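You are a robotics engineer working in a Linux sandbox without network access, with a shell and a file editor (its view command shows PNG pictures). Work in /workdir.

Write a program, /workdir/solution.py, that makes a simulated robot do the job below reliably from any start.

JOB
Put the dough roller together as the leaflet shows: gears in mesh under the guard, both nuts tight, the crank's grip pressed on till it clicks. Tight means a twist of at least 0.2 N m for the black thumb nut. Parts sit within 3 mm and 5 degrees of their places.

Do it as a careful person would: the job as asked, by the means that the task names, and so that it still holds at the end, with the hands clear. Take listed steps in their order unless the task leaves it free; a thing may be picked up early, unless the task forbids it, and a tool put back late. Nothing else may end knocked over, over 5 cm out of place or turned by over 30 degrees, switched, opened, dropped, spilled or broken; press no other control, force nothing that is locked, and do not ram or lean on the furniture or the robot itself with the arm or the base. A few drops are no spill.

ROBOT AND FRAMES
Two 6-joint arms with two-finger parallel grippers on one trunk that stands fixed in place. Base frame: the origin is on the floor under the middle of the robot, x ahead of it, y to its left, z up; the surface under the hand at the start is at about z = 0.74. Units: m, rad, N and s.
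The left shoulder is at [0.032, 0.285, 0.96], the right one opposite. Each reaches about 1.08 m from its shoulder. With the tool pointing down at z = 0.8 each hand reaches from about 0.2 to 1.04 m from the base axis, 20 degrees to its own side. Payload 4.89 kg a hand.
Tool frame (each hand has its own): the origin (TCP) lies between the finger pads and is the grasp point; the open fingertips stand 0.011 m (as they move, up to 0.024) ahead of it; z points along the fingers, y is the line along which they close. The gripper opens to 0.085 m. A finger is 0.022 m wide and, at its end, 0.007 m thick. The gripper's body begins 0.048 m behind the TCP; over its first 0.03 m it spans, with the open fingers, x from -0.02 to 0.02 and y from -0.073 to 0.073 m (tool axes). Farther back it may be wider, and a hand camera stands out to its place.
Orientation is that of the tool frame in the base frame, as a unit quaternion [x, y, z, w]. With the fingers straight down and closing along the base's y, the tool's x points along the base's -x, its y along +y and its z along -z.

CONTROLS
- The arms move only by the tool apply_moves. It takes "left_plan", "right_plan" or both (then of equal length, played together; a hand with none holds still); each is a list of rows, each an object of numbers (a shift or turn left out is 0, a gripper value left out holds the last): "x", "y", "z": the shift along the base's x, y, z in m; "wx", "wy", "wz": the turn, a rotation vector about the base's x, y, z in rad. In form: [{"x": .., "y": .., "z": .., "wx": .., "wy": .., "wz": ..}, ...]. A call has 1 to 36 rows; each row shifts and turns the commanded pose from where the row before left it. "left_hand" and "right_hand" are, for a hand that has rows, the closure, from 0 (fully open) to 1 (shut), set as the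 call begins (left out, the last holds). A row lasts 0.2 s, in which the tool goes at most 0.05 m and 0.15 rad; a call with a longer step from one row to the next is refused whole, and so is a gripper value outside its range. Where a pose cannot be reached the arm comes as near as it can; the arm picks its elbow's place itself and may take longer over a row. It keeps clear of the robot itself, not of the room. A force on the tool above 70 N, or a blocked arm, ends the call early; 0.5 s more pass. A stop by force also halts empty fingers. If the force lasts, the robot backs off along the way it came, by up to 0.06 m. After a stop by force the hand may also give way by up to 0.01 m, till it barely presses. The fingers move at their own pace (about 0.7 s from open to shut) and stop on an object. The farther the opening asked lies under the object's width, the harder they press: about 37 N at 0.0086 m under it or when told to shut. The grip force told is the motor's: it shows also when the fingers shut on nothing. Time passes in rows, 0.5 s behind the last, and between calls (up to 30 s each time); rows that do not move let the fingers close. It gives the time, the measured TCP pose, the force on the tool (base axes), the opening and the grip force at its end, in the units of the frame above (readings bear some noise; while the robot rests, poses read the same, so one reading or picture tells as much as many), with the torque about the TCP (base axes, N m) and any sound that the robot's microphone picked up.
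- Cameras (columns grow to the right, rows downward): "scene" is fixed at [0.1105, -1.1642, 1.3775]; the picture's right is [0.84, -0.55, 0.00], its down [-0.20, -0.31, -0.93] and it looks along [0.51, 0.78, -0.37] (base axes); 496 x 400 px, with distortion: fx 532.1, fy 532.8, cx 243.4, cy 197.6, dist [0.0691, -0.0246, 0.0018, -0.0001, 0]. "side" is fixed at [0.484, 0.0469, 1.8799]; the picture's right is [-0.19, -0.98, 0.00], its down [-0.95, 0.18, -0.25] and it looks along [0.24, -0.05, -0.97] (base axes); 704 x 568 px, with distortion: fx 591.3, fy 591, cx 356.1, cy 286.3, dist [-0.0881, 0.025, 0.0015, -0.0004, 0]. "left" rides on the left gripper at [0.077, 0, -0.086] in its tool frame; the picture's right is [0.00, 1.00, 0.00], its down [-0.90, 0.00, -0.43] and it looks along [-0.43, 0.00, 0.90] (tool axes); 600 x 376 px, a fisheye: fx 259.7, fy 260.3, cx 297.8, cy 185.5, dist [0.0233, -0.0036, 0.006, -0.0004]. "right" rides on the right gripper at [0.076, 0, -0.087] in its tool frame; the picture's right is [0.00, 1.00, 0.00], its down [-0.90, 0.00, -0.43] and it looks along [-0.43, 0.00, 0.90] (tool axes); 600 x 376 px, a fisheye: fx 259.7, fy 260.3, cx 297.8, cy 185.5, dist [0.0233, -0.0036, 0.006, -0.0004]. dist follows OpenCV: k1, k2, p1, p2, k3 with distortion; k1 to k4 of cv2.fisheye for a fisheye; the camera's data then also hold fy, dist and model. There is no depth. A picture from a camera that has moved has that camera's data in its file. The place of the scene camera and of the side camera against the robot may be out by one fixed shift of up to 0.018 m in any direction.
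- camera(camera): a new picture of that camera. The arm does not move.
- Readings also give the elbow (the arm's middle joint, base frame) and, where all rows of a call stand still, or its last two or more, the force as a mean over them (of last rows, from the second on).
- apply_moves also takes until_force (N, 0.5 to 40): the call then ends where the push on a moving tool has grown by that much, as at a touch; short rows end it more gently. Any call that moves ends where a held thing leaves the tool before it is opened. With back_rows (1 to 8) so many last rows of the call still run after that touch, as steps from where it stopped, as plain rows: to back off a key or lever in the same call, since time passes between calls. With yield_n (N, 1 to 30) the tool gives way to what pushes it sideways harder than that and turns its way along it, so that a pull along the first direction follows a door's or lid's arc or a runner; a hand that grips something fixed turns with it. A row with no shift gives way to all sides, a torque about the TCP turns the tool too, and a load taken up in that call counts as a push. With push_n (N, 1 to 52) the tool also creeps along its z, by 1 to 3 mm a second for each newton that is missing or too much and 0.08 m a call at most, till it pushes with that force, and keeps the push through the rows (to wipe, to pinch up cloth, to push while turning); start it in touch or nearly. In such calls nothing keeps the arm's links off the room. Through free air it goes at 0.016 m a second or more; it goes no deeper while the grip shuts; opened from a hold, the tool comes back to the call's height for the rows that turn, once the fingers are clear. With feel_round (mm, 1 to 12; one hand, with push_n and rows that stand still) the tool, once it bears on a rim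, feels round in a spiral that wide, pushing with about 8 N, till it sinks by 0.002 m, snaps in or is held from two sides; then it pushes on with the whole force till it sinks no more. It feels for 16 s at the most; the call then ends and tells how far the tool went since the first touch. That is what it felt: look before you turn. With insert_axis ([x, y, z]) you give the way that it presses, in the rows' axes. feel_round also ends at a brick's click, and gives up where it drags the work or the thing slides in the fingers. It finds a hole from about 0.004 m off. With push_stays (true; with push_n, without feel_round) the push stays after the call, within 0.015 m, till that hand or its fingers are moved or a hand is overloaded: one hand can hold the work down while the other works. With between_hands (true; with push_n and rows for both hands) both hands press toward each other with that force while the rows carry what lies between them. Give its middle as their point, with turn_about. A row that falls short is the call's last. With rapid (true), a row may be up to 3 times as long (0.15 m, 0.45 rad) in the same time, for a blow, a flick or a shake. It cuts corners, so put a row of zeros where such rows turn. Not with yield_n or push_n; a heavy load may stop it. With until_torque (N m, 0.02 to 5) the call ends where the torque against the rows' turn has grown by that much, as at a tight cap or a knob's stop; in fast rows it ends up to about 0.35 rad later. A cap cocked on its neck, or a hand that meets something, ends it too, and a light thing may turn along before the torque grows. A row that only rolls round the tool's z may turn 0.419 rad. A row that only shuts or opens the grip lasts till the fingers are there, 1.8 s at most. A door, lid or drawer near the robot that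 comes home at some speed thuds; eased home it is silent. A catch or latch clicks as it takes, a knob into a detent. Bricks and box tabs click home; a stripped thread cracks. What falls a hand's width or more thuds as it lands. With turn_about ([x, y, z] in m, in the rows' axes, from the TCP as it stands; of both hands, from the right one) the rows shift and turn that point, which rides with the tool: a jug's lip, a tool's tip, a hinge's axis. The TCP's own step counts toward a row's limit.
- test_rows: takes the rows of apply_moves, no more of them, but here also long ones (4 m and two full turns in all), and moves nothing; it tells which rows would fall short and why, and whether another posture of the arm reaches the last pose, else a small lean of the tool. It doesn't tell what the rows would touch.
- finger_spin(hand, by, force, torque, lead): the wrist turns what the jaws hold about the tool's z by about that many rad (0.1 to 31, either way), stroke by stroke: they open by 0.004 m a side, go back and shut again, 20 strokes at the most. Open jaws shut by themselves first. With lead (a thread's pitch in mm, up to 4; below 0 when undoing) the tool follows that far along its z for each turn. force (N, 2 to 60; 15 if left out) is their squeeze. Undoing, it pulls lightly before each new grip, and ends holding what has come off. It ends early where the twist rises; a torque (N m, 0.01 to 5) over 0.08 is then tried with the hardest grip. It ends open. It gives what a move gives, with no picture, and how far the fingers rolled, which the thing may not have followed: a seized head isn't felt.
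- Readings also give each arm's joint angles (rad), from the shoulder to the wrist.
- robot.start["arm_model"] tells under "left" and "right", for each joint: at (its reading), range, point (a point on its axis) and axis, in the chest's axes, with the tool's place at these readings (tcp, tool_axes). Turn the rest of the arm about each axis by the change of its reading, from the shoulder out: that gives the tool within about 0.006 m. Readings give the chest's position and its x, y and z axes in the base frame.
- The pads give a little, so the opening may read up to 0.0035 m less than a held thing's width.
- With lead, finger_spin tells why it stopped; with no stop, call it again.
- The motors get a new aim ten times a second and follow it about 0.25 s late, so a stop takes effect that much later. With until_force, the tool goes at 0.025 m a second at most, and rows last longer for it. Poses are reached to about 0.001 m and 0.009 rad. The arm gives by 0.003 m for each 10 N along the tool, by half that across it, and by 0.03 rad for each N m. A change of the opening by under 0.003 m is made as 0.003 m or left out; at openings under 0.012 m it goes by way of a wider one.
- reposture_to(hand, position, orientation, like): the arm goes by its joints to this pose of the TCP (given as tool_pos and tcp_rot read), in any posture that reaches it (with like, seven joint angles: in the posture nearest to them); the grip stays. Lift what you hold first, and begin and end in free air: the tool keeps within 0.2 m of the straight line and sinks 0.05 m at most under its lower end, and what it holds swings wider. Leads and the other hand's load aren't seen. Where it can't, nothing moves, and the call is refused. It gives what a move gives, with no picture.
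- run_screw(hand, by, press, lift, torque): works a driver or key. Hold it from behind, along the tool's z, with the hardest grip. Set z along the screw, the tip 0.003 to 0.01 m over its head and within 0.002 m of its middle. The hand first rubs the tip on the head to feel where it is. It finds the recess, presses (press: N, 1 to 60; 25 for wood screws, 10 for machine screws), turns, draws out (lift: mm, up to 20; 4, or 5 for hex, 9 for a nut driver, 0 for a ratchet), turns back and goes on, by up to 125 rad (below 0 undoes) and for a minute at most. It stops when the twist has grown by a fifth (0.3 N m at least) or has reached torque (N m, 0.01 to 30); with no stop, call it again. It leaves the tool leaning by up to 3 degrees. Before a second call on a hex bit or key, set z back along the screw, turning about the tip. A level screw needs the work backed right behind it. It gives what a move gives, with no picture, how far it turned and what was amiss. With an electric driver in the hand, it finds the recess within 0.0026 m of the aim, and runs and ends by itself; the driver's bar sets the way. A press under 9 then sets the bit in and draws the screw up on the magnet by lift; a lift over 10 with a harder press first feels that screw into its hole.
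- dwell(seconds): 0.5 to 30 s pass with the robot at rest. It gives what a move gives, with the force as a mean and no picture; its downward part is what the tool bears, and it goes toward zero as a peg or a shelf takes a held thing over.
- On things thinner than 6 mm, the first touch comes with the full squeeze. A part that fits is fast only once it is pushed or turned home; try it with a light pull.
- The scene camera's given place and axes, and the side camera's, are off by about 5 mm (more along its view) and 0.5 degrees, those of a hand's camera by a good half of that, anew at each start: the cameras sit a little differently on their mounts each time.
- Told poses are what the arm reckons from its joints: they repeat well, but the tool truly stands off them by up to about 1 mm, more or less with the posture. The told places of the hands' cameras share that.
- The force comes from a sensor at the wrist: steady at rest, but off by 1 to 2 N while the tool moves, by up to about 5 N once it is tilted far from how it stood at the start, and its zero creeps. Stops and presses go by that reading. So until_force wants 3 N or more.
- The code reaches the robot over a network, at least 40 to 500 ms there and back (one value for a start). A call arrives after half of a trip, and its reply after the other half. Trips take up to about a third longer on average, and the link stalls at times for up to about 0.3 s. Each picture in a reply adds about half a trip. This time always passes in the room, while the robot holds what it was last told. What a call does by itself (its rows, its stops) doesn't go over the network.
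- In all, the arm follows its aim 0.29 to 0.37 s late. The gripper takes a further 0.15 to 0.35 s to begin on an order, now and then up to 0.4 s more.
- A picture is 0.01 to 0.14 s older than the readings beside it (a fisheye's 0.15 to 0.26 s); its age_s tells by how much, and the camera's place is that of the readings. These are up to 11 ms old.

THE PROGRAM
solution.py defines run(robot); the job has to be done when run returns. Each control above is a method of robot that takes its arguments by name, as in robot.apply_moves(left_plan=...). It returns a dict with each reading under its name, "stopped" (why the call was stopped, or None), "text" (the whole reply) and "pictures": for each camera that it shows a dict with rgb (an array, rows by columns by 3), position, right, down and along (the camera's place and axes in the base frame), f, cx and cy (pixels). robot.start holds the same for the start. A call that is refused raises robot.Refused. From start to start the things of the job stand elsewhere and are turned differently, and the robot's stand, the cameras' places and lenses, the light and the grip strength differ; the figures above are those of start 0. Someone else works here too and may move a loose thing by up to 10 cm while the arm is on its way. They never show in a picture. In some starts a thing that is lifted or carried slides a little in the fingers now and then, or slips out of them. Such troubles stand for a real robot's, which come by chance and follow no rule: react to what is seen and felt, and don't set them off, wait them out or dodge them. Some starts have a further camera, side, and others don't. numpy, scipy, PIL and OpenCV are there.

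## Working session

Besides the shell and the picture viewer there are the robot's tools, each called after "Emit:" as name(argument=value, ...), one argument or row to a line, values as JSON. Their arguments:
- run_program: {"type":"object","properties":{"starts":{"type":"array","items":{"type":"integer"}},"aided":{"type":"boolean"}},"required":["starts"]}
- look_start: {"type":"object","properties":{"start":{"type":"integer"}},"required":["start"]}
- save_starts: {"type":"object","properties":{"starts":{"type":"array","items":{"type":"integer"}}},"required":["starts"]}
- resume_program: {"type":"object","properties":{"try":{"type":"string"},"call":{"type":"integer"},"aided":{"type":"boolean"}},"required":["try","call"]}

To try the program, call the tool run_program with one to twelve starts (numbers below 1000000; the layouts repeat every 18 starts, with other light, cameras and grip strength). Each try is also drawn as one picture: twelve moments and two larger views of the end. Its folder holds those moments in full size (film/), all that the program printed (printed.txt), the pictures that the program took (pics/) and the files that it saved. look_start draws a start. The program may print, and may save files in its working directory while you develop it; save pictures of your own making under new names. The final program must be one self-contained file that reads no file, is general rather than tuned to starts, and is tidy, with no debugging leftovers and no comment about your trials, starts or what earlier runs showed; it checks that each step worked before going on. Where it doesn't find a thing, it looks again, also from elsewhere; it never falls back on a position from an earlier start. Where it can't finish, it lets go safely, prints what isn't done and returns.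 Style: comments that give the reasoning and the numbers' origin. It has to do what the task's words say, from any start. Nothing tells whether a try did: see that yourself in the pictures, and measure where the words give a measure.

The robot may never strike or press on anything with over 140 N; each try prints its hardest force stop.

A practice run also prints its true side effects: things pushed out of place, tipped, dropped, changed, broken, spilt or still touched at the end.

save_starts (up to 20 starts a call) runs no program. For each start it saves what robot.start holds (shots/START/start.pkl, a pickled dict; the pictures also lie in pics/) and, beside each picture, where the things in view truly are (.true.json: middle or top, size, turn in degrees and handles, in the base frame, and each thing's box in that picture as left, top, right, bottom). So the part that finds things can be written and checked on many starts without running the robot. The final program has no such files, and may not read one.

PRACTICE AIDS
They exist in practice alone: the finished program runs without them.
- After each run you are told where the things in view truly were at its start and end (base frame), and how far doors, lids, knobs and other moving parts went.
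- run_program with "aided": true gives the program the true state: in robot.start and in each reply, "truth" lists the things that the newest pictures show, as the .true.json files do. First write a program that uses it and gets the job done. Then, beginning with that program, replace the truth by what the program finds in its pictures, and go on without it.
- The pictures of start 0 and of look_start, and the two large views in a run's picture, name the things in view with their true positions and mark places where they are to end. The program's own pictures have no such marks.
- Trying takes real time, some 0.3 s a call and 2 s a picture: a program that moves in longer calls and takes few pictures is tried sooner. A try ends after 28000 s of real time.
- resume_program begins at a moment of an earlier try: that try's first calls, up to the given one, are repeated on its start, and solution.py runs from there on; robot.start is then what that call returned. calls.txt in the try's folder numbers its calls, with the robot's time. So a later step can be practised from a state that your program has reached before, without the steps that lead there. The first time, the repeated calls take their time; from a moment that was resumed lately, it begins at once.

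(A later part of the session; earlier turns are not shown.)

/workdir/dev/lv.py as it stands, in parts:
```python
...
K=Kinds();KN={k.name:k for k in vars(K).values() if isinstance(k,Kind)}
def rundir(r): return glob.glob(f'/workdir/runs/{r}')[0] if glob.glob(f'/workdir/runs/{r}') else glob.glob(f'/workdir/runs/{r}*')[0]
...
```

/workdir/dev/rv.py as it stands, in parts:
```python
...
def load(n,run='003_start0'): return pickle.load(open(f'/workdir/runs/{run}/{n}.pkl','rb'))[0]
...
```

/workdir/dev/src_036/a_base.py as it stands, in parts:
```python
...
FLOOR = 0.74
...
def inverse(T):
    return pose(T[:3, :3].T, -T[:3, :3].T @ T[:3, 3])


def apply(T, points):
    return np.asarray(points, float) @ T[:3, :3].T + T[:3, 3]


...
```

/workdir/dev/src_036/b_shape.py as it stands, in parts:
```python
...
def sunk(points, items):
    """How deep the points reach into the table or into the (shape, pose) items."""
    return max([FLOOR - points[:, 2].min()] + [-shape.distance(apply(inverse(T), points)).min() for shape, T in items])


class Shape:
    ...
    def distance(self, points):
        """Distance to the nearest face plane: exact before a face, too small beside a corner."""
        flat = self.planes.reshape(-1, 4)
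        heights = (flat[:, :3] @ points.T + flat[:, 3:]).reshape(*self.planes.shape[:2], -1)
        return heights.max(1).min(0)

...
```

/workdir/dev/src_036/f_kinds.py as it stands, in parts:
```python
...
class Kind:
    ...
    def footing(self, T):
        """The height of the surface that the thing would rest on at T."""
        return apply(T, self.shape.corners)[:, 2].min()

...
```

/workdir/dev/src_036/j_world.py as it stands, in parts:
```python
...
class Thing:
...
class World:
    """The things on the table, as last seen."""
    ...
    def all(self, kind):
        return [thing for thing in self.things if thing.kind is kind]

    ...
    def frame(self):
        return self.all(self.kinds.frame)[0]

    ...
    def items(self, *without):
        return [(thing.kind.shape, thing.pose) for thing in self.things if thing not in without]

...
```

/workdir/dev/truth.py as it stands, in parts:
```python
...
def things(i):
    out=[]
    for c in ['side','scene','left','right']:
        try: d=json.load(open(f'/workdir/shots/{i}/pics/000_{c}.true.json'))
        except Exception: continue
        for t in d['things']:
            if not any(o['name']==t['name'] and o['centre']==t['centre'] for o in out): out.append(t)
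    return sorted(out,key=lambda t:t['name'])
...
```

```bash
cd /workdir; cat dev/plan.py | head -50; cat src/b_shape* | sed -n 95,160p; cat src/f_kinds*; ls runs/036_start103 | head -5; ls runs/036_start103/film
```

```text
exec(open('/workdir/dev/mock.py').read())
import time,sys
LEAF={0:(1.08,.23,-4),1:(.93,.23,-5),2:(1.06,.33,-2),3:(.465,-.244,177),4:(1.11,.52,2),5:(.84,.33,0),6:(1.,.4,-1),7:(.88,.425,0),8:(.792,.446,-3),13:(1.12,.19,1)}
def mockjob(s):
    r=Mock(s);J=Job(r);W=J.world;K=J.kinds;W.unseen=[]
    for t in r.start['truth']:
        k,T=truth_pose(K,t)
        if k is K.grip: T=shift(*T[:3,3])@turn(EZ,171)@pose(T[:3,:3]); T=moved(T,np.r_[t['centre'][:2]-apply(T,k.shape.middle)[:2],0])
        if k and k is not K.board: W.things.append(Thing(k,T))
    d,t,p=(W.all(k)[0].pose for k in(K.drive,K.top,K.plate));F=W.frame.pose
    W.things.append(Thing(K.rack,pose(d[:3,:3],(*(d[:2,3]+t[:2,3])/2,.74))))
    b=max((p@S@shift(.045) for S in K.plate.turns),key=lambda T:np.linalg.norm(T[:2,3]-F[:2,3]));W.things.append(Thing(K.board,pose(b[:3,:3],(*b[:2,3],.74))))
    x,y,a=LEAF.get(s,(F[0,3]+.3,F[1,3]+.27,0));W.things.append(Thing(K.leaflet,shift(x,y,.74)@turn(EZ,a)@K.leaflet.first_rest))
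    W.mark_bounds()
    for h in HANDS: J.arms.slide(h,moved(J.arms.aim[h],(0,0,max(0,1.12-J.arms.aim[h][2,3]))),.04)
    return r,J
def yaw(T): return round(np.degrees(np.arctan2(T[1,0],T[0,0])))
def topview(W,extra=()):
    im=np.full((500,700,3),255,np.uint8);P=lambda p:np.c_[350-p[:,1]*450,560-p[:,0]*450].astype(np.int32)
    for sh,T,c in [(t.kind.shape,t.pose,(0,0,0)) for t in W.things]+list(extra):
        for so in sh.solids: cv2.polylines(im,[cv2.convexHull(P(apply(T,so.corners)))],True,c)
    return im
if __name__=='__main__':
  ims=[]
  for s in map(int,sys.argv[1:]):
    t0=time.time();r,J=mockjob(s);W=J.world;S=Siting(J.handler,J.places);F=W.frame.pose
    starts=[Stop(t.kind,t.pose,W.items(t)) for t in W.loose];c0=S._work_cost(F,starts)
    try: site=S.choose()
    except Setback as e: print(s,e);site=None
    if site is None: print(s,F[:2,3],yaw(F),'stay',c0,round(time.time()-t0,1));ims.append(topview(W));continue
    c,path,hit=S._route(site)
    print(s,F[:2,3],yaw(F),round(c0,1),'->',site[:2,3],yaw(site),round(S._work_cost(site,starts),1),'lift',round(path[1][2,3]-.74,3),[t.kind.name for t in hit],round(time.time()-t0,1))
    ims.append(topview(W,[(W.frame.kind.shape,site,(0,0,255))]))
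  sheet([cv2.resize(i,(490,350),interpolation=cv2.INTER_AREA) for i in ims],3)
    def _sample_edges(self, holes):
        straight = [np.zeros((0, 6))]
        for a, b in (line for s in self.solids for line in s.lines):
            points = a + (b - a) * self._spread(np.linalg.norm(b - a))
            straight.append(np.c_[points, np.tile(unit(b - a), (len(points), 1))])
        straight = np.concatenate(straight)
        # An edge that lies in a flat face of the union, or inside it, does not show.
        u = unit(np.cross(straight[:, 3:], (0.31, 0.52, 0.8)))
        v = np.cross(straight[:, 3:], u)
        filled = sum(self.distance(straight[:, :3] + 0.2 * MM * (np.cos(a) * u + np.sin(a) * v)) < 0
                     for a in np.arange(16) * np.pi / 8)
        rings = [r for s in self.solids for r in s.rings] + list(holes)
        self.edges = np.concatenate([straight[(filled != 8) & (filled < 14)]]
                                    + [self._ring_samples(*r) for r in rings])

    def _sample_mantles(self):
        rows = [np.zeros((0, 8))]
        for mantle in (s.mantle for s in self.solids if s.mantle):
            for (a, axis, ra), (b, _, rb) in zip(mantle, mantle[1:]):
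                run = (b - a) @ axis
                t = self._spread(abs(run))
                rows.append(np.c_[a + (b - a) * t, np.tile(axis, (len(t), 1)), ra + (rb - ra) * t,
                                  np.full(len(t), (rb - ra) / run)])
        self.mantles = np.concatenate(rows)

    def distance(self, points):
        """Distance to the nearest face plane: exact before a face, too small beside a corner."""
        flat = self.planes.reshape(-1, 4)
        heights = (flat[:, :3] @ points.T + flat[:, 3:]).reshape(*self.planes.shape[:2], -1)
        return heights.max(1).min(0)

    def outline(self, eye):
        """Points and tangents of all edges, and of the mantles' outlines as seen from eye."""
        centre, axis, radius, slope = np.split(self.mantles, [3, 6, 7], 1)
        run = ((eye - centre) * axis).sum(1, keepdims=True)
        across = eye - centre - run * axis
        cosine = (radius + slope * run) / (np.linalg.norm(across, axis=1, keepdims=True) + 1e-9)
        real = np.abs(cosine[:, 0]) < 0.98
        u = unit(across)
        v = np.cross(axis, u) * np.sqrt(np.maximum(0, 1 - cosine ** 2))
        rows = [np.c_[centre + radius * out, unit(axis + slope * out)][real]
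                for out in (cosine * u + v, cosine * u - v)]
        return np.split(np.concatenate([self.edges] + rows), 2, 1)

    def hides(self, eye, points, grow=-0.15 * MM):
        """Whether the line from eye to each point passes through the shape, grown by so much."""
        return self.entry(eye, points, grow) < 1

    def entry(self, eye, points, grow):
        """How much of each such line lies before the shape, from 0 to 1."""
        shares = np.ones(len(points))
        sight = points - eye
        nearest = np.clip(sight @ (self.middle - eye) / (sight ** 2).sum(1), 0, 1)
        close = np.linalg.norm(eye + nearest[:, None] * sight - self.middle, axis=1) < self.radius + 0.005
        if close.any():
            flat = self.planes.reshape(-1, 4).astype(np.float32)
            rate = flat[:, :3] @ sight[close].T.astype(np.float32) + np.float32(1e-12)
            meet = -(flat[:, :3] @ eye + flat[:, 3] - grow).astype(np.float32)[:, None] / rate
            size = (*self.planes.shape[:2], -1)
            enter = np.where(rate < 0, meet, 0).reshape(size).max(1)
            leave = np.where(rate > 0, meet, 1).reshape(size).min(1)
            shares[close] = np.where(np.maximum(enter, 0) < leave, enter, 1).min(0).clip(0, 1)
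        return shares


# ---------------------------------------------------------------------------------------------
# How the parts look, lie and are held
# ---------------------------------------------------------------------------------------------

class Kind:
    """A sort of thing: its shape, its colours, the ways it can lie, and its symmetries."""

    # The cost of a grasp that only serves to take a fallen part to a free spot.
    MAKESHIFT = 10

    def __init__(self, name, shape, colour, clarity, downs=(-EZ,), turns=(np.eye(4),), perch=None, gold_from=None):
        """clarity is the quality that judge() usually gives the real thing; downs holds the directions
        that can point down; perch is the height (mm) at which it lies on its board."""
        self.name, self.shape, self.clarity, self.turns = name, shape, clarity, np.array(turns)
        # Poses on a level surface, with the middle over the origin; the usual one comes first.
        self.rests = [self._resting(unit(down)) for down in downs]
        self.first_rest = self.rests[0] if perch is None else shift(*(-shape.middle[:2]), perch * MM)
        inner = self._inner_points()
        golden = inner[:, 0] > (np.inf if gold_from is None else gold_from * MM)
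        self.patches = [(colour, inner[~golden])] + [("gold", inner[golden])] * bool(golden.any())
        # For each grasp, the part's width between the pads as they touch it and once they have shut on it.
        self.grasps, (self.widths, self.spans, self.grasp_costs) = np.zeros((0, 4, 4)), np.zeros((3, 0))
        self.spheres, self.flips = self._cover(), self._flips()

    def _resting(self, down):
        tilt = turn(unit(np.cross(down, -EZ)) if down[2] < 0.99 else EX, np.degrees(np.arccos(-down[2])))
        x, y, _ = apply(tilt, self.shape.middle)
        return shift(-x, -y, -apply(tilt, self.shape.corners)[:, 2].min()) @ tilt

    def footing(self, T):
        """The height of the surface that the thing would rest on at T."""
        return apply(T, self.shape.corners)[:, 2].min()

    def laid(self, T, height):
        """T tilted into the nearest way of lying, and set on a surface at that height."""
        ups = np.concatenate([(rest @ self.turns)[:, 2, :3] for rest in self.rests]) @ T[:3, :3].T
        middle = shift(*self.shape.middle)
        T = twisted(T @ middle, np.r_[0, 0, 0, np.cross(ups[ups[:, 2].argmax()], EZ)]) @ inverse(middle)
        return moved(T, (height - self.footing(T)) * EZ)

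    def nearest_turn(self, T, like):
        """T under the symmetry that brings it nearest to the other pose."""
        poses = T @ self.turns
        return poses[np.einsum("nij,ij->n", poses[:, :3, :3], like[:3, :3]).argmax()]

    def misfit(self, A, B):
        """Distance (m) and angle (degrees) between two poses; a round part's spin does not count."""
        middle = shift(*self.shape.middle)
        distance, angle = gap_between(self.nearest_turn(A, B) @ middle, B @ middle)
        if len(self.turns) > 4:
            axis = unit(twist_between(*self.turns[:2])[3:])
            angle = np.degrees(np.arccos(min(1, (A[:3, :3] @ axis) @ (B[:3, :3] @ axis))))
        return distance, angle

    def alike(self, A, B):
        distance, angle = gap_between(self.nearest_turn(A, B), B)
        return distance < 6 * MM and angle < 20

    def _flips(self):
        """The half turns that leave the thing's box in place, or its main body, and so are easily overlooked."""
        flips, centres = [np.eye(4)], (self.shape.middle, self.shape.boxes[0][0])
        for centre, axis in itertools.product(centres, np.eye(3)):
            flip = shift(*centre) @ turn(axis, 180) @ shift(*-centre)
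            new = all(distance > 2 * MM or angle > 20 for distance, angle in (self.misfit(flip, T) for T in flips))
            if new and np.linalg.norm(centre - self.shape.middle) < 3 * MM:
                flips.append(flip)
        return np.reshape(flips[1:], (-1, 4, 4))

    def _inner_points(self):
        """Points spread through the solids: wherever they are seen from, they show the surface."""
        random = np.random.default_rng(0)
        total = sum(np.prod(half) for _, half in self.shape.boxes)
        points = np.concatenate([middle + half * random.uniform(-0.8, 0.8, (int(150 * np.prod(half) / total), 3))
                                 for middle, half in self.shape.boxes])
        return points[self.shape.distance(points) < 0]

    def _cover(self):
        """Small spheres over the surface, by which a carried thing is kept clear of the others."""
        points = np.r_[self.shape.corners, self.shape.edges[:, :3], self.shape.outline(np.ones(3))[0]]
        cell = max(0.008, self.shape.radius / 6)
        points = points[np.unique(np.round(points / cell), axis=0, return_index=True)[1]]
        return np.c_[points, np.full(len(points), 2 * MM)]

    def pinch(self, point, across, width, bites, toward=-EZ, leans=range(-180, 180, 15), cost=0.0, span=None):
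        """Adds the grasps that close across the given direction on a point (mm), with the fingertips
        each of the bites (mm) past it, leaning every way that leaves the hand clear of the part."""
        body = Obstacles([(self.shape, np.eye(4))], room=False)
        spheres = hand_spheres((width + 10) * MM)
        for lean, bite, side in itertools.product(leans, bites, (1, -1)):
            z = apply(turn(across, lean), toward)
            tcp = np.array(point) * MM + z * (bite * MM - finger_lead(width * MM))
            grasp = pose(axes_from(z, side * np.array(across)), tcp)
            # A roller's box is stouter than its round body, and would bar the grasps that are rolled.
            if body.clearance(placed(grasp, spheres)) > 0.5 * MM or self.name.endswith("roller"):
                self.grasps = np.r_[self.grasps, [grasp]]
                self.widths, self.spans = np.r_[self.widths, width * MM], np.r_[self.spans, (span or width) * MM]
                self.grasp_costs = np.r_[self.grasp_costs, cost + 0.12 * (max(bites) - bite)]

    def pinch_askew(self):
        """Adds grasps across a block's corners, for one that has fallen where the hand cannot be set
        square to it. It turns between the pads, so these are makeshifts."""
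        size = np.ptp(self.shape.corners, axis=0) / MM
        for axis, angle in itertools.product(np.r_[np.eye(3), -np.eye(3)], (30, 60, 120, 150)):
            across = apply(turn(axis, angle), np.roll(axis, 1))
            self.pinch(self.shape.middle / MM, across, round(np.abs(across) @ size), [2], axis, range(-60, 61, 20),
                       cost=self.MAKESHIFT, span=size.min())


def spun(axis, count):
    return [turn(axis, 360 * k / count) for k in range(count)]


class Kinds:
    """All kinds. Grasp widths are the measured sizes; bites keep the fingertips off the neighbours."""

    def __init__(self):
        sides = (-EZ, EX, EY, EZ)
        self.frame = Kind("frame", frame_shape(), "blue", 0.6)
        self.leaflet = Kind("leaflet", leaflet_shape(), "pale", 0.35)
        self.leaflet.patches.append(("blue", MM * np.array([on_leaflet(y, z) for y, z in LEAFLET_BLUES])))
        self.rack = Kind("rollers' rack", rack_shape(), "wood", 0.4)
        self.board = Kind("plate's board", plate_board_shape(), "wood", 0.4)
        # On the table a roller lies on its gear and its body's far end, at a slope of 0.9 degrees.
        lying = [(-0.016, 0, -1)]
        self.drive = Kind("drive roller", roller_shape(True), "pale", 0.4, lying, spun(EX, 6), 28.8, gold_from=96)
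        self.top = Kind("top roller", roller_shape(False), "pale", 0.4, lying, spun(EX, 12), 28.8, gold_from=96)
        self.bronze = Kind("bronze block", block_shape(35.4, 22.8), "gold", 0.48, sides, spun(EZ, 2))
        self.keeper = Kind("keeper", block_shape(25), "dark", 0.5, sides[:3],
                           spun(EZ, 2) + [shift(z=25 * MM) @ turn(axis, 180) for axis in (EX, EY)])
        self.guard = Kind("guard", guard_shape(), "red", 0.68, (-EZ, -EX, EX, EY, -EY))
        self.plate = Kind("top plate", plate_shape(), "pale", 0.72, turns=spun(EZ, 2), perch=15.5)
        self.nut = Kind("thumb nut", nut_shape(), "dark", 0.72, (-EZ, EZ, EX), spun(EZ, 24))
        self.table = Kind("dough table", dough_table_shape(), "pale", 0.56, (-EZ, EY, EZ, EX), spun(EZ, 2))
        self.crank = Kind("crank", crank_shape(), "pale", 0.56, (-EZ, (0.044, 1, 0), (0.044, -1, 0)))
        # The grip lies on its cone, whose flank slopes by 2.5 in 32.
        self.grip = Kind("crank grip", grip_shape(), "brown", 0.7, ((32, 0, -2.5), -EZ, EZ), spun(EZ, 24))
        self._add_grasps()
        # The loose parts and their numbers, the plainest first: each one found is ruled out for the next.
        # Both rollers are looked for as the short one.
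        self.stock = [(self.guard, 1), (self.plate, 1), (self.top, 2), (self.table, 2), (self.bronze, 2),
                      (self.grip, 1), (self.nut, 2), (self.keeper, 2), (self.crank, 1)]
        self.fixtures = self.frame, self.leaflet, self.rack, self.board

    def _add_grasps(self):
        for s in (1, -1):
            self.frame.pinch((s * POST_X, s * STUD_Y, 150), EX, 13.2, [14], leans=range(-40, 41, 10))
        for roller, roll in itertools.product((self.drive, self.top), np.arange(-30, 31, 7.5)):
            # The gear draws the centre of mass about 12 mm toward its end.
            roller.pinch((12, 0, 0), turn(EX, roll)[:3, 1], 33.8, [9], -turn(EX, roll)[:3, 2], range(-45, 46, 15))
        for block, height in ((self.bronze, 35.4), (self.keeper, 25)):
            block.pinch((0, 0, height - 6), EX, 20.9, [1, 3, 6, 10], leans=range(-60, 61, 15))
            block.pinch((0, 0, height / 2), EX, 20.9, [3, 8], cost=1)
            block.pinch((0, 0, height / 2), EY, 34.3, [0, 5], cost=1)
            block.pinch((0, 0, height / 2), EZ, height, [-3, 5], toward=EX, cost=2)
            block.pinch_askew()
        self.guard.pinch((0, 0, 134), EY, 54.8, [0, 6, 12], leans=range(-90, 91, 15))
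        self.guard.pinch((0, 0, 80), EY, 54.8, [2, 6], cost=1)
        self.guard.pinch((0, 0, 134), EX, 21, [6, 12], leans=range(-90, 91, 15), cost=2)
        self.plate.pinch((0, 0, 4), EY, 56, [0, 2.5, 5, 8], leans=range(-45, 46, 15))
        self.nut.pinch((0, 0, 9.7), EY, 25.9, [0, 2.5, 5])
        self.nut.pinch((0, 0, 7.2), EZ, 14.4, [4], toward=EX, leans=[0], cost=2)
        # This turns a nut from its back on to its side: the pads' corners clear the table by 2 mm in both poses.
        self.nut.pinch((0, 0, 1.3), EY, 25.9, [5], leans=(-135, 135), cost=2)
        for x in (-66.9, 66.9):
            # One that has come to stand on a cheek is taken across its shelf.
            self.table.pinch((0.6 * x, 0, 97), EY, 52, [8], leans=np.sign(x) * np.array([30, 45, 60, 90]),
                             cost=Kind.MAKESHIFT)
            self.table.pinch((x, 0, 108), EX, 4, [2, 5, 8], leans=range(-45, 46, 15))
            for y in (-17, 17):
                self.table.pinch((x, y, 60), EX, 4, [8], cost=2)
        self.crank.pinch((0, 0, 13), EY, 23.9, [1, 4, 8, 11], leans=range(-60, 61, 15))
        # Fingertips that end near its axis would squeeze the round pin out.
        self.crank.pinch((CRANK_THROW, 0, 28), EX, 8, [3, 5.5], cost=2)
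        # Leaning pads reach 6.5 mm past it with a corner. That clears the table, and turns the crank from its side.
        for lean, bite in ((45, -2), (60, 1)):
            self.crank.pinch((CRANK_THROW, 0, 23), EX, 8, [bite], leans=(lean, -lean), cost=2)
        # On its side, with no room round the pin, it can still be taken by the flats of its arm.
        self.crank.pinch((35, 0, CRANK_THICKNESS / 2), EZ, CRANK_THICKNESS, [3, 6], EY, cost=Kind.MAKESHIFT)
        self.grip.pinch((0, 0, 38), EY, 22.9, [3, 6, 9])
calls.txt
film
film.png
log.txt
o_076_m.jpg
00_0s.png
01_63s.png
02_179s.png
03_338s.png
04_660s.png
05_1021s.png
06_1444s.png
07_1823s.png
08_2515s.png
09_3114s.png
10_4091s.png
11_4361s.png
```

```bash
cd /workdir; cat src/e_parts*; python3 -c "
import json,glob
for f in glob.glob('shots/13/pics/*scene.true.json')+glob.glob('shots/13/*scene*.true.json'):
    for t in json.load(open(f)): print(t)
" | cut -c1-250 | head -40
```

```text
# ---------------------------------------------------------------------------------------------
# The parts. All sizes (mm) were measured by fitting these shapes to close-up pictures.
# The frame's origin is on the table midway between the posts; its x runs to the gears' end.
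# ---------------------------------------------------------------------------------------------

BASE_TOP, LEDGE, POST_TOP, STUD_TOP = 14.0, 104.0, 166.0, 186.5
POST_X, STUD_Y = 82.0, 20.0
# Heights at which the fitted parts come to rest.
DRIVE_AXIS, BRONZE_FOOT, TOP_AXIS = 98.1, 104.8, 133.8
KEEPER_FOOT, PLATE_FOOT, NUT_FOOT, GUARD_FOOT, TABLE_FOOT = 140.8, 166.7, 174.9, 15.0, 15.0
# Where the drive roller's hexagon begins, and where the crank's hub comes to rest on it.
SHOULDER, HUB_FACE = -94.0, -95.0
CRANK_THROW, CRANK_THICKNESS, GRIP_LENGTH = 68.0, 9.0, 55.9


def notched(side, seat, top, half_width, chamfer, x0, x1):
    """One side of a shaft's seat: a wall with a chamfered lip and a bevel at its foot."""
    wall = [(6.4, seat), (half_width, seat), (half_width, top), (6.4 + chamfer, top), (6.4, top - chamfer)]
    bevel = [(6.4, seat), (3.0, seat), (6.4, seat + 3.4)]
    return [prism([(side * y, z) for y, z in section], x0, x1, "x") for section in (wall, bevel)]


def frame_shape():
    solids = [prism(rounded(-97.8, 129.8, -94.9, 94.9, 11.5), 0, BASE_TOP + 0.1),
              box(98.6, 113.6, -23.9, 23.9, BASE_TOP + 0.1, 28.3),
              box(118.9, 124.2, -20, 20, BASE_TOP + 0.1, 28.3)]
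    for s in (1, -1):
        x0, x1 = s * 75.4, s * 88.6
        solids += [box(x0, x1, -27.85, 27.85, BASE_TOP + 0.1, 91.3),
                   lathe([(POST_TOP, 3), (STUD_TOP - 1, 3), (STUD_TOP, 2)], (s * POST_X, -s * STUD_Y), creases=(2,))]
        for t in (1, -1):
            prong = [(12.1, LEDGE), (27.85, LEDGE), (27.85, POST_TOP), (14.1, POST_TOP), (12.1, POST_TOP - 2)]
            solids += [prism([(t * y, z) for y, z in prong], x0, x1, "x"),
                       lathe([(BASE_TOP, 4.9), (26, 4.9), (29, 3.1)], (s * 45, t * 60), creases=(0, 1)),
                       *notched(t, 91.3, LEDGE, 27.85, 2, x0, x1)]
    return Shape(solids, step=3)


def hexagon():
    """The drive roller's end, 10 mm across its flats, and the chamfer at its tip."""
    corner = np.arange(6) * np.pi / 3
    section = np.c_[np.cos(corner), np.sin(corner)]
    rim, tip = along_axis(*5.8 * section.T, -113.5, "x"), along_axis(*4.5 * section.T, -115, "x")
    return [prism(5.8 * section, -113.5, SHOULDER, "x"), Solid(np.r_[rim, tip], [*zip(tip, np.roll(tip, 1, 0))])]


def roller_shape(drive):
    """Along x as in the frame. A tooth points along z; so does a flat of the drive roller's hexagon."""
    solids = [lathe([(-71.6, 15.9), (-70.7, 16.9), (70.7, 16.9), (71.6, 15.9)], axis="x", creases=(1, 2)),
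              lathe([(71.6, 6), (96.9, 6)], axis="x"),
              lathe([(SHOULDER if drive else -92.3, 6), (-71.6, 6)], axis="x"),
              lathe([(96.9, 14), (106.9, 14)], axis="x", creases=())]
    solids += hexagon() * drive
    tooth = np.array([(13.5, -2.6), (17, -2.3), (20.2, -0.7), (20.2, 0.7), (17, 2.3), (13.5, 2.6)])
    solids += [prism(tooth @ turn(EZ, 30 * k)[:2, :2], 96.9, 106.9, "x") for k in range(12)]
    return Shape(solids, step=2.5)


def block_shape(height, seat=None):
    solids = [box(-10.45, 10.45, -11.25, 11.25, 0, seat or height)]
    for t in (1, -1):
        solids += [box(s * 7.55, s * 10.45, t * 11.25, t * 17.15, 0, height) for s in (1, -1)]
        if seat:
            solids += notched(t, seat, height, 11.25, 2.6, -10.45, 10.45)
    return Shape(solids, step=1.5)


def guard_shape():
    """Open below and toward -x."""
    return Shape([box(7.5, 10.5, -27.4, 27.4, 0, 146), box(-10.5, 7.5, -24.4, 24.4, 143, 146),
                  box(-10.5, 7.5, 24.4, 27.4, 0, 146), box(-10.5, 7.5, -27.4, -24.4, 0, 146)], step=3)


def plate_shape():
    return Shape([prism(rounded(-91.9, 91.9, -28, 28, 4), 0, 8)],
                 [ring(radius, z, (s * POST_X, -s * STUD_Y)) for s in (1, -1) for z, radius in ((8, 3.4), (0, 4.5))],
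                 step=2.5)


def nut_shape():
    return Shape([lathe([(5, 12.95), (14.4, 12.95)]), lathe([(0, 7.8), (5, 7.8)], creases=(0,))],
                 [ring(3.5, 14.4), ring(4.0, 0)], step=1.5)


def dough_table_shape():
    return Shape([box(-64.9, 64.9, -26, 26, 0, 3), box(-64.9, 64.9, -26, 26, 95.5, 98.5),
                  box(64.9, 68.9, -26, 26, 0, 116), box(-68.9, -64.9, -26, 26, 0, 116)],
                 [ring(5.4, z, (s * 45, 0)) for s in (1, -1) for z in (0, 3)], step=3)


def crank_shape():
    """The hub's socket opens toward -z; the arm runs along x."""
    return Shape([lathe([(0, 11.95), (21.8, 11.95), (22.6, 11.15)], creases=(0, 1)),
                  box(10, 61.5, -7, 7, 0, 8.8), lathe([(0, 9), (8.8, 9)], (CRANK_THROW, 0)),
                  lathe([(8.8, 4), (38.7, 4), (39.7, 3)], (CRANK_THROW, 0), creases=(0, 2))], step=1.5)


def grip_shape():
    """The bore opens toward -z."""
    return Shape([lathe([(0, 8.95), (32, 11.45), (49.8, 11.45), (GRIP_LENGTH, 7.85)])], [ring(4.3, 0)], step=1.5)


def rack_shape():
    """The board under the rollers, which lie along its x."""
    chocks = [box(x - 5, x + 5, y - 20, y + 20, 8, 17) for x in (-50, 50) for y in (-36, 36)]
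    return Shape([box(-75, 75, -65, 65, 0, 8)] + chocks, step=5)


def plate_board_shape():
    """The board under the top plate, with two battens, and a holder at its +x end."""
    battens = [box(x - 6, x + 6, -27, 27, 8, 15.5) for x in (-105, 15)]
    return Shape([box(-150, 150, -33, 33, 0, 8), box(97, 127, -23, 23, 8, 28)] + battens, step=5)


def on_leaflet(y, z, behind=0.0):
    """A point of the card, which leans back along +x by 30 degrees."""
    return (z - 5) * np.tan(np.radians(30)) + behind, y, z


def leaflet_shape():
    """The card on its foot. It is cut into strips, so that boxes fit it closely."""
    def strip(low, high):
        section = [on_leaflet(0, z, behind)[::2] for behind, z in ((0, low), (3, low), (3, high), (0, high))]
        return prism(section, -210, 210, "y")
    heights = np.linspace(5, 265, 9)
    return Shape([*map(strip, heights, heights[1:]), box(0, 193, -210, 210, 0, 5)], step=12)


# Where the leaflet's pictures show the frame's blue base, as (y, z).
LEAFLET_BLUES = [(160, 180), (82, 178), (0, 178), (-80, 178), (-160, 178), (160, 100), (82, 100), (0, 100),
                 (-82, 100), (-183, 118), (130, 45), (-165, 25), (-165, 63)]
time_s
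things
```

View /workdir/runs/036_start103/film.png

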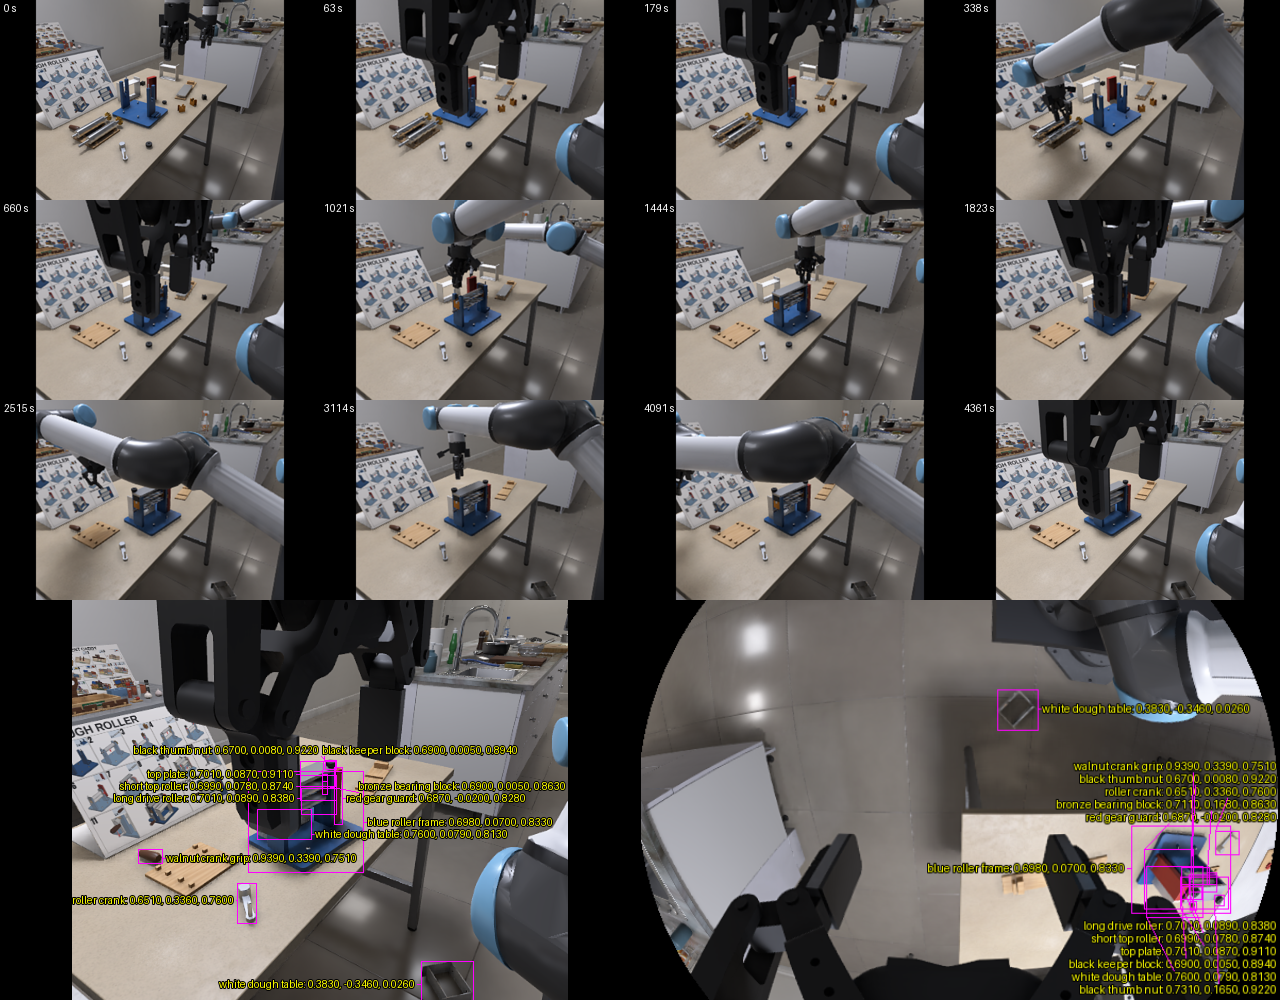

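```bash
cd /workdir; grep -n "def sunk" -A8 src/*.py; cat > dev/t26.py <<'E'
from lv import *
# phantoms of start 103: how deeply do they lie within known things?
d=rundir('036_start103')
vs=sorted(int(f.split('_')[-1][:-4]) for f in glob.glob(d+'/v_*.pkl'))
seen=None
for n in vs:
    if n<562: continue
    hand,tool,op,st=pickle.load(open(f'{d}/v_{n:03d}.pkl','rb'))
    W=World.__new__(World);W.kinds=K;W.things=[]
    for nm,T,seat,f in st['things']:
        t=Thing(KN[nm],T);t.seat=seat;W.things.append(t)
    th=[t for t in W.all(K.table) if t.seat is None][0]
    key=tuple((th.middle*200).round())
    if key==seen: continue
    seen=key
    pts=apply(th.pose,th.kind.spheres[:,:3])
    ds=np.min([s.distance(apply(inverse(T),pts)) for s,T in W.items(th)],0)
    print(n,(apply(inverse(W.frame.pose),th.middle)*1e3).round(),'sunk',round(sunk(pts,W.items(th))*1e3,1),'share<1',(ds<1e-3).mean().round(2),'share<3',(ds<3e-3).mean().round(2), 'foot',round((th.kind.footing(th.pose)-FLOOR)*1e3))
E
cd dev; python3 t26.py
```

```text
src/b_shape.py:66:def sunk(points, items):
src/b_shape.py-67-    """How deep the points reach into the table or into the (shape, pose) items."""
src/b_shape.py-68-    return max([FLOOR - points[:, 2].min()] + [-shape.distance(apply(inverse(T), points)).min() for shape, T in items])
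src/b_shape.py-69-
src/b_shape.py-70-
src/b_shape.py-71-class Shape:
src/b_shape.py-72-    """Solids, plus sample points on the edges and mantles that a camera can make out."""
src/b_shape.py-73-
src/b_shape.py-74-    def __init__(self, solids, holes=(), step=2.0):
568 [ -0. -65.  71.] sunk 1.2 share<1 0.25 share<3 0.32 foot 13
578 [-21.  55.  79.] sunk 6.9 share<1 0.15 share<3 0.19 foot 6
582 [-26.  62.  57.] sunk 2.3 share<1 0.14 share<3 0.39 foot -2
588 [-32.  59.  46.] sunk 20.7 share<1 0.28 share<3 0.4 foot -21
592 [14. 60. 57.] sunk 1.9 share<1 0.08 share<3 0.62 foot -2
596 [17. 59. 82.] sunk 0.5 share<1 0.25 share<3 0.31 foot 13
600 [-26.  62.  57.] sunk 2.3 share<1 0.14 share<3 0.39 foot -2
606 [-36. 333.  77.] sunk 0.3 share<1 0.04 share<3 0.05 foot 12
610 [-33.  60.  56.] sunk 2.6 share<1 0.1 share<3 0.56 foot -3
614 [17. 62. 58.] sunk 2.4 share<1 0.18 share<3 0.44 foot -2
624 [-28.  62.  69.] sunk 5.9 share<1 0.45 share<3 0.52 foot -2
628 [13. 60. 56.] sunk 2.5 share<1 0.28 share<3 0.62 foot -3
632 [-28.  69.  95.] sunk -4.1 share<1 0.0 share<3 0.0 foot 25
636 [-23.  62.  66.] sunk 4.6 share<1 0.28 share<3 0.28 foot -5
648 [-16.  61.  46.] sunk 23.7 share<1 0.24 share<3 0.3 foot -24
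653 [-21.  61.  46.] sunk 22.6 share<1 0.21 share<3 0.3 foot -23
663 [-27.  62.  46.] sunk 25.4 share<1 0.21 share<3 0.4 foot -26
667 [-28.  69.  80.] sunk 5.9 share<1 0.19 share<3 0.24 foot 2
671 [-22.  60.  46.] sunk 22.6 share<1 0.22 share<3 0.3 foot -23
742 [-26.  62.  47.] sunk 24.0 share<1 0.24 share<3 0.35 foot -24
747 [-18.  63.  48.] sunk 22.4 share<1 0.16 share<3 0.24 foot -23
757 [-9. 60. 45.] sunk 23.5 share<1 0.41 share<3 0.51 foot -24
761 [-33.  60.  57.] sunk 1.5 share<1 0.06 share<3 0.54 foot -2
765 [-23.  69.  91.] sunk 1.8 share<1 0.08 share<3 0.16 foot 15
769 [-18.  62.  48.] sunk 22.4 share<1 0.16 share<3 0.26 foot -23
776 [-10.  61.  45.] sunk 23.6 share<1 0.46 share<3 0.51 foot -24
789 [-28.  41.  47.] sunk 22.5 share<1 0.25 share<3 0.25 foot -23
795 [-28.  60.  57.] sunk 4.1 share<1 0.16 share<3 0.45 foot -4
799 [-20.  42.  46.] sunk 27.4 share<1 0.14 share<3 0.24 foot -31
803 [-30.  61.  82.] sunk 7.0 share<1 0.25 share<3 0.32 foot 3
807 [-27.  61.  57.] sunk 1.9 share<1 0.08 share<3 0.59 foot -2
835 [18. 64. 57.] sunk 3.3 share<1 0.29 share<3 0.41 foot -3
845 [-28.  70.  93.] sunk 2.0 share<1 0.04 share<3 0.14 foot 18
851 [17. 64. 51.] sunk 10.2 share<1 0.38 share<3 0.42 foot -10
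856 [18. 65. 57.] sunk 3.3 share<1 0.29 share<3 0.39 foot -3
863 [15. 66. 53.] sunk 7.0 share<1 0.26 share<3 0.48 foot -7
868 [-0. 59. 38.] sunk 20.5 share<1 0.35 share<3 0.45 foot -21
884 [ 9. 67. 89.] sunk 1.7 share<1 0.04 share<3 0.1 foot 12
889 [-0. 59. 38.] sunk 20.5 share<1 0.31 share<3 0.45 foot -21
935 [-336.  388.   55.] sunk 15.1 share<1 0.05 share<3 0.11 foot -16
939 [-334.  374.   69.] sunk 1.3 share<1 0.06 share<3 0.11 foot -1
944 [-330.  347.   68.] sunk -0.2 share<1 0.01 share<3 0.06 foot 9
950 [-0. 59. 38.] sunk 20.5 share<1 0.31 share<3 0.45 foot -21
991 [-25. 393.  54.] sunk 9.0 share<1 0.14 share<3 0.28 foot -9
995 [  6. 434.  50.] sunk 21.2 share<1 0.11 share<3 0.18 foot -22
999 [-10. 390.  59.] sunk 1.2 share<1 0.18 share<3 0.2 foot 0
1009 [-11. 399.  44.] sunk 23.1 share<1 0.12 share<3 0.21 foot -24
```

```bash
cd /workdir; cat src/i_find*
```

```text
# ---------------------------------------------------------------------------------------------
# Finding things by outline and colour
# ---------------------------------------------------------------------------------------------

def ramp(value, zero, one):
    return np.clip((value - zero) / (one - zero), 0, 1)


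def colour_match(colour, rgb, table):
    """How well pixels match a colour, from 0 to 1. Colours are logarithms of ratios to the table's
    own, which takes out exposure and cast; the bounds enclose each colour from shade to highlight."""
    red, light, blue = np.moveaxis(np.log(rgb + 8) - np.log(table + 8), -1, 0)
    red, blue = red - light, blue - light
    cool = blue - red
    if colour == "blue":
        return ramp(cool, 0.25, 0.5)
    if colour == "red":
        return ramp(red, 0.22, 0.38) * ramp(blue, -0.35, -0.2)
    if colour == "gold":
        return ramp(blue, -0.12, -0.3) * ramp(light, 0.1, -0.1)
    if colour == "brown":
        return ramp(red, 0.04, 0.13) * ramp(red, 0.5, 0.38) * ramp(blue, -0.32, -0.2) * ramp(light, -0.25, -0.5)
    if colour == "dark":
        return ramp(light, -0.2, -0.5) * ramp(cool, -0.05, 0.05) * ramp(cool, 0.5, 0.35)
    if colour == "table":
        # Under a highlight the table is blown out, but so is white paper.
        return np.maximum(ramp(np.abs(cool), 0.11, 0.05) * ramp(light, -0.5, -0.3), 0.5 * ramp(rgb.min(-1), 225, 245))
    if colour == "wood":
        return ramp(cool, -0.06, -0.16) * ramp(light, -0.7, -0.4)
    # Steel and white plastic are just a little cooler than the table, or blown out.
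    cooler = np.maximum(ramp(cool, -0.03, 0.08), 0.7 * ramp(rgb.min(-1), 235, 250))
    return cooler * ramp(cool, 0.45, 0.3) * ramp(light, -1.0, -0.6)


class Overhead:
    """What the views show on level planes, as if seen from straight above, in cells of 3 mm."""

    CELL, LAYER, DIRECTIONS = 3 * MM, 8 * MM, 8

    def __init__(self, views, floor, low, high):
        self.views, self.floor, self.low = views, floor, np.array(low)
        self.size = 8 * np.ceil((np.array(high) - low) / self.CELL / 8).astype(int)
        self.maps = {}

    def _warp(self, view, layer):
        """The view's pixels under each cell and their weights, worked out for every eighth cell."""
        x, y = np.meshgrid(*(self.low[k] + self.CELL * (np.arange(0, self.size[k], 8) + 3.5) for k in (0, 1)),
                           indexing="ij")
        points = np.stack([x, y, 0 * x + self.floor + layer * self.LAYER], -1)
        sight = points - view.camera[:3, 3]
        slant = (sight[..., :2] ** 2).sum(-1) / sight[..., 2] ** 2
        weight = view.worth * np.exp(-slant) / (sight ** 2).sum(-1) * (sight @ view.camera[:3, 2] > 0)
        pixels, weight = (cv2.resize(a.astype(np.float32), tuple(map(int, self.size[::-1])))
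                          for a in (view.project(points), weight))
        return pixels, weight * cv2.remap(view.open_pixels, pixels, None, cv2.INTER_NEAREST)

    def _blend(self, layer, measure):
        total, weights = 0, 1e-3
        for view in self.views:
            pixels, weight = self._warp(view, layer)
            if weight.max() > 0:
                total, weights = total + measure(view, pixels) * weight[..., None], weights + weight
        return total / weights[..., None] if np.ndim(total) else np.zeros((*self.size, 2), np.float32)

    @staticmethod
    def _edge_field(view, pixels):
        """Gradients with doubled angles, so that both signs agree, and with their length capped."""
        flat = cv2.remap(view.smooth, pixels, None, cv2.INTER_LINEAR)
        dx, dy = cv2.Sobel(flat, -1, 0, 1, scale=0.125), cv2.Sobel(flat, -1, 1, 0, scale=0.125)
        xx, yy, xy = (cv2.transform(p, np.ones((1, 3))) for p in (dx * dx, dy * dy, dx * dy))
        return np.dstack([xx - yy, 2 * xy]) / (xx + yy + 10.0 ** 2)[..., None]

    def evidence(self, layer, channel):
        """A map, from 0 to 255, of a colour (by name) or of edges (by their normal's direction)."""
        if (layer, channel) not in self.maps:
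            if isinstance(channel, str):
                found = {channel: self._blend(layer, lambda view, pixels: cv2.remap(
                    view.colour(channel), pixels, None, cv2.INTER_LINEAR)[..., None])[..., 0]}
            else:
                field = self._blend(layer, self._edge_field)
                found = {k: 255 * cv2.dilate(field @ np.float32([np.cos(a), np.sin(a)]), np.ones((3, 3)))
                         for k, a in enumerate(np.arange(self.DIRECTIONS) * 2 * np.pi / self.DIRECTIONS)}
            self.maps.update({(layer, k): np.clip(v, 0, 255).astype(np.uint8) for k, v in found.items()})
        return self.maps[layer, channel]

    def _mean_evidence(self, points, channels):
        """For each cell, the mean evidence at these points, taken from that cell."""
        total = np.zeros(self.size, np.uint16)
        for (i, j), z, channel in zip(np.round(points[:, :2] / self.CELL).astype(int), points[:, 2], channels):
            rows, columns = self.size
            source = self.evidence(int(round(z / self.LAYER)), channel)
            total[max(-i, 0):rows - max(i, 0), max(-j, 0):columns - max(j, 0)] += \
                source[max(i, 0):rows - max(-i, 0), max(j, 0):columns - max(-j, 0)]
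        return total * np.float32(1 / 255 / len(points))

    def proposals(self, kind, rest, count, free):
        """The likeliest poses of a kind that lies this way, at cells whose middles pass free()."""
        eye = apply(inverse(rest), 0.7 * EZ)
        points, tangents = kind.shape.outline(eye)
        level = (np.abs(tangents @ rest[2, :3]) < 0.3) & ~kind.shape.hides(eye, points)
        points, tangents = (some(a[level], 60) for a in (points, tangents))
        patches = [(colour, apply(rest, some(inner, 20))) for colour, inner in kind.patches]
        for _, inner in patches:
            inner[:, 2] = np.round(inner[:, 2] / self.LAYER / 2) * self.LAYER * 2
        # Turns in steps that move the farthest point by two cells.
        span = np.linalg.norm(apply(rest, points)[:, :2], axis=1).max()
        best, best_yaw = np.zeros(self.size, np.float32), np.zeros(self.size, np.float32)
        for yaw in np.linspace(0, 360, max(24, int(np.pi * span / self.CELL)), endpoint=False):
            T = turn(EZ, yaw) @ rest
            along = tangents @ T[:3, :3].T
            normals = np.round(np.arctan2(along[:, 0], -along[:, 1]) / np.pi * self.DIRECTIONS).astype(int)
            score = self._mean_evidence(apply(T, points), (normals % self.DIRECTIONS).tolist())
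            for colour, inner in patches:
                score *= 0.15 + self._mean_evidence(apply(turn(EZ, yaw), inner), [colour] * len(inner))
            best_yaw[score > best] = yaw
            best = np.maximum(best, score)
        # Likenesses in the leaflet's print or on the next table have none of our table round them.
        around = (span + 0.02) * np.array([T[:3, 0] for T in spun(EZ, 16)])
        best *= 0.3 + 0.7 * ramp(self._mean_evidence(around, ["table"] * 16), 0.1, 0.45)
        cells = np.argwhere((best == cv2.dilate(best, np.ones((7, 7)))) & (best > 0.05))
        cells = cells[np.argsort(-best[tuple(cells.T)])][:400]
        spots = np.c_[self.low + cells * self.CELL, np.full(len(cells), self.floor)]
        keep = free(spots + apply(rest, kind.shape.middle))
        return [(best[i, j], shift(*spot) @ turn(EZ, best_yaw[i, j]) @ rest)
                for (i, j), spot in zip(cells[keep][:count], spots[keep])]


def some(rows, count):
    return rows[np.linspace(0, len(rows) - 1, min(count, len(rows))).astype(int)]


def best_views(kind, T, views, others, count):
    """The views that show the most of a thing, and the largest."""
    points = apply(T, some(kind.patches[0][1], 20))
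    worth = [view.worth * view.pixels_per_metre(points.mean(0)) ** 2 * view.free(points, others).mean()
             for view in views]
    return [views[k] for k in np.argsort(worth)[::-1][:count] if worth[k] > 0.1 * max(worth)]


def judge(kind, T, views, others):
    """How well the views bear out a kind at T, from 0 to 1, and the weight of the evidence.

    The weight grows with each edge sample that is found and shrinks with each that is missing,
    so it tells between two poses that look much alike."""
    support = np.concatenate([np.zeros(0)] + [edge_support(kind.shape, T, view, others)[0] for view in views])
    shares = []
    for colour, points in kind.patches:
        points = apply(T, points)
        matches = [view.sample(view.colour(colour), view.project(points[free])[None])[0] / 255
                   for view in views for free in [view.free(points, others)] if free.any()]
        shares += [np.concatenate(matches).mean()] if matches else []
    if len(support) < 8:
        return 0.0, -1e3
    return support.mean() * np.sqrt(min(shares, default=1)), (support - 0.4).sum()


def credit(kind, T, view, others):
    """A score that tells between the ways in which a thing may lie. Each cell of the picture counts
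    once: for the pose if it shows the edge or the colour that it should, else against it."""
    support, pixels = edge_support(kind.shape, T, view, others)
    cells, numbers = np.unique(np.round(pixels / view.CELL), axis=0, return_inverse=True)
    best = np.zeros(len(cells))
    np.maximum.at(best, numbers.ravel(), support)
    colour, camera = kind.patches[0][0], inverse(T) @ view.camera
    # Pale parts are too like the table for their outline to tell anything.
    if colour == "pale":
        return (best - 0.4).sum()
    pixels, rays = view.cells
    depths = kind.shape.entry(camera[:3, 3], apply(camera, rays), 0)
    shown = depths < 1
    shown[shown] = view.free(apply(view.camera, rays[shown] * (depths[shown, None] - MM)), others)
    return (best - 0.4).sum() + (view.colour(colour)[tuple(pixels[shown].T)] / 255 - 0.5).sum()


def flipped(kind, T, rests):
    """The other ways in which a thing could lie in the same box, of those that are allowed."""
    for flip in kind.flips:
        for S, rest in itertools.product(kind.turns, rests):
            # The turn from the resting pose has to be one about the vertical, or nearly.
            tip = T @ flip @ S @ inverse(rest)
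            if tip[2, 2] > np.cos(np.radians(12)):
                x, y, _ = apply(T, kind.shape.middle)
                yield pose(levelled(tip)[:3, :3], (x, y, kind.footing(T) - kind.footing(rest))) @ rest
                break


def refine(kind, T, views, others, off, rests=(), askew=0.15, lead=0.0):
    """Fits a thing that lies within off (mm) of T and within askew (mm and degrees) of its height
    and level, also the other ways round (those that rests allow, if it lies flat), over which earlier
    views give T a lead in credit. Returns the best pose, its quality and its lead."""
    give = (off, off, askew, askew, askew, 8)
    reaches = [reach for reach in (12, 8, 5, 3) if reach <= off] + [2, 1]
    T = fit(kind.shape, T, views, others, give, reaches)
    flips = T @ kind.flips if askew > 1 else flipped(kind, T, rests)
    rivals = [T] + [fit(kind.shape, U, views, others, give, reaches[-3:]) for U in flips]
    if len(rivals) > 1:
        # A pose that reaches into something by more than the error of the views is the less likely.
        credits = np.array([sum(credit(kind, U, view, others) for view in views) + lead * (U is T)
                            - 60 * ramp(sunk(apply(U, kind.spheres[:, :3]), others), 2 * MM, 5 * MM) for U in rivals])
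        T, lead = rivals[credits.argmax()], np.diff(np.sort(credits))[-1]
    return T, judge(kind, T, views, others)[0], lead


def fit_roll(kind, T, views, others, rolls):
    """A roller's pose, turned about its axis as its teeth show; the fit starts from each of the rolls."""
    rivals = [fit(kind.shape, T @ turn(EX, roll), views, others, (0.5, 0.3, 0.3, 5, 0.2, 0.2), (1.5, 1, 0.7),
                  T[:3, :3]) for roll in rolls]
    return max(rivals, key=lambda U: judge(kind, U, views, others)[1])


def calibrate(shape, T, views, others, mounts):
    """Fits the frame's pose and both cameras' mounts to many views of it; returns the pose.

    Each view may also be off by itself a little, as the told tool pose is by up to 1 mm."""
    # How far (mm and degrees) the frame, the two mounts and the single views may be off.
    sizes = [(8, 8, 0.3, 0.03, 0.03, 3), *[(4, 4, 4, 0.3, 0.3, 0.3)] * 2,
             *[(0.4, 0.4, 0.4, 0.04, 0.04, 0.04)] * len(views)]
    prior = (1.5 / (np.array(sizes) * np.repeat([MM, np.pi / 180], 3))).ravel() ** 2
    total = np.zeros(len(prior))
    for count, reach in enumerate((9, 7, 5, 4, 3, 2, 2, 2)):
        if count % 3 == 0:
            edges = [view.visible_edges(shape, T, others) for view in views]
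        blocks = []
        for k, (view, samples) in enumerate(zip(views, edges)):
            if len(samples[0]):
                points, rates, offsets, strength = view.edge_terms(T, samples, reach)
                rows = np.zeros((len(points), len(sizes), 6))
                rows[:, 0] = twist_rows(points, rates, T[:3, 3])
                rows[:, 1 + HANDS.index(view.name)] = rows[:, 3 + k] = \
                    -twist_rows(points, rates, view.camera[:3, 3]) @ np.kron(np.eye(2), view.camera[:3, :3])
                blocks.append(np.c_[rows.reshape(len(points), -1), offsets, strength])
        terms = np.concatenate(blocks)
        step, _ = robust_step(terms[:, :-2], *terms[:, -2:].T, max(0.5, reach / 3), prior, -total)
        total += step
        frame_step, *steps = step.reshape(-1, 6)
        T = twisted(T, frame_step)
        for hand, twist in zip(HANDS, steps):
            mounts[hand] = mounts[hand] @ twisted(np.eye(4), twist)
        for view, twist in zip(views, steps[2:]):
            view.slack = view.slack @ twisted(np.eye(4), twist)
    return T
```

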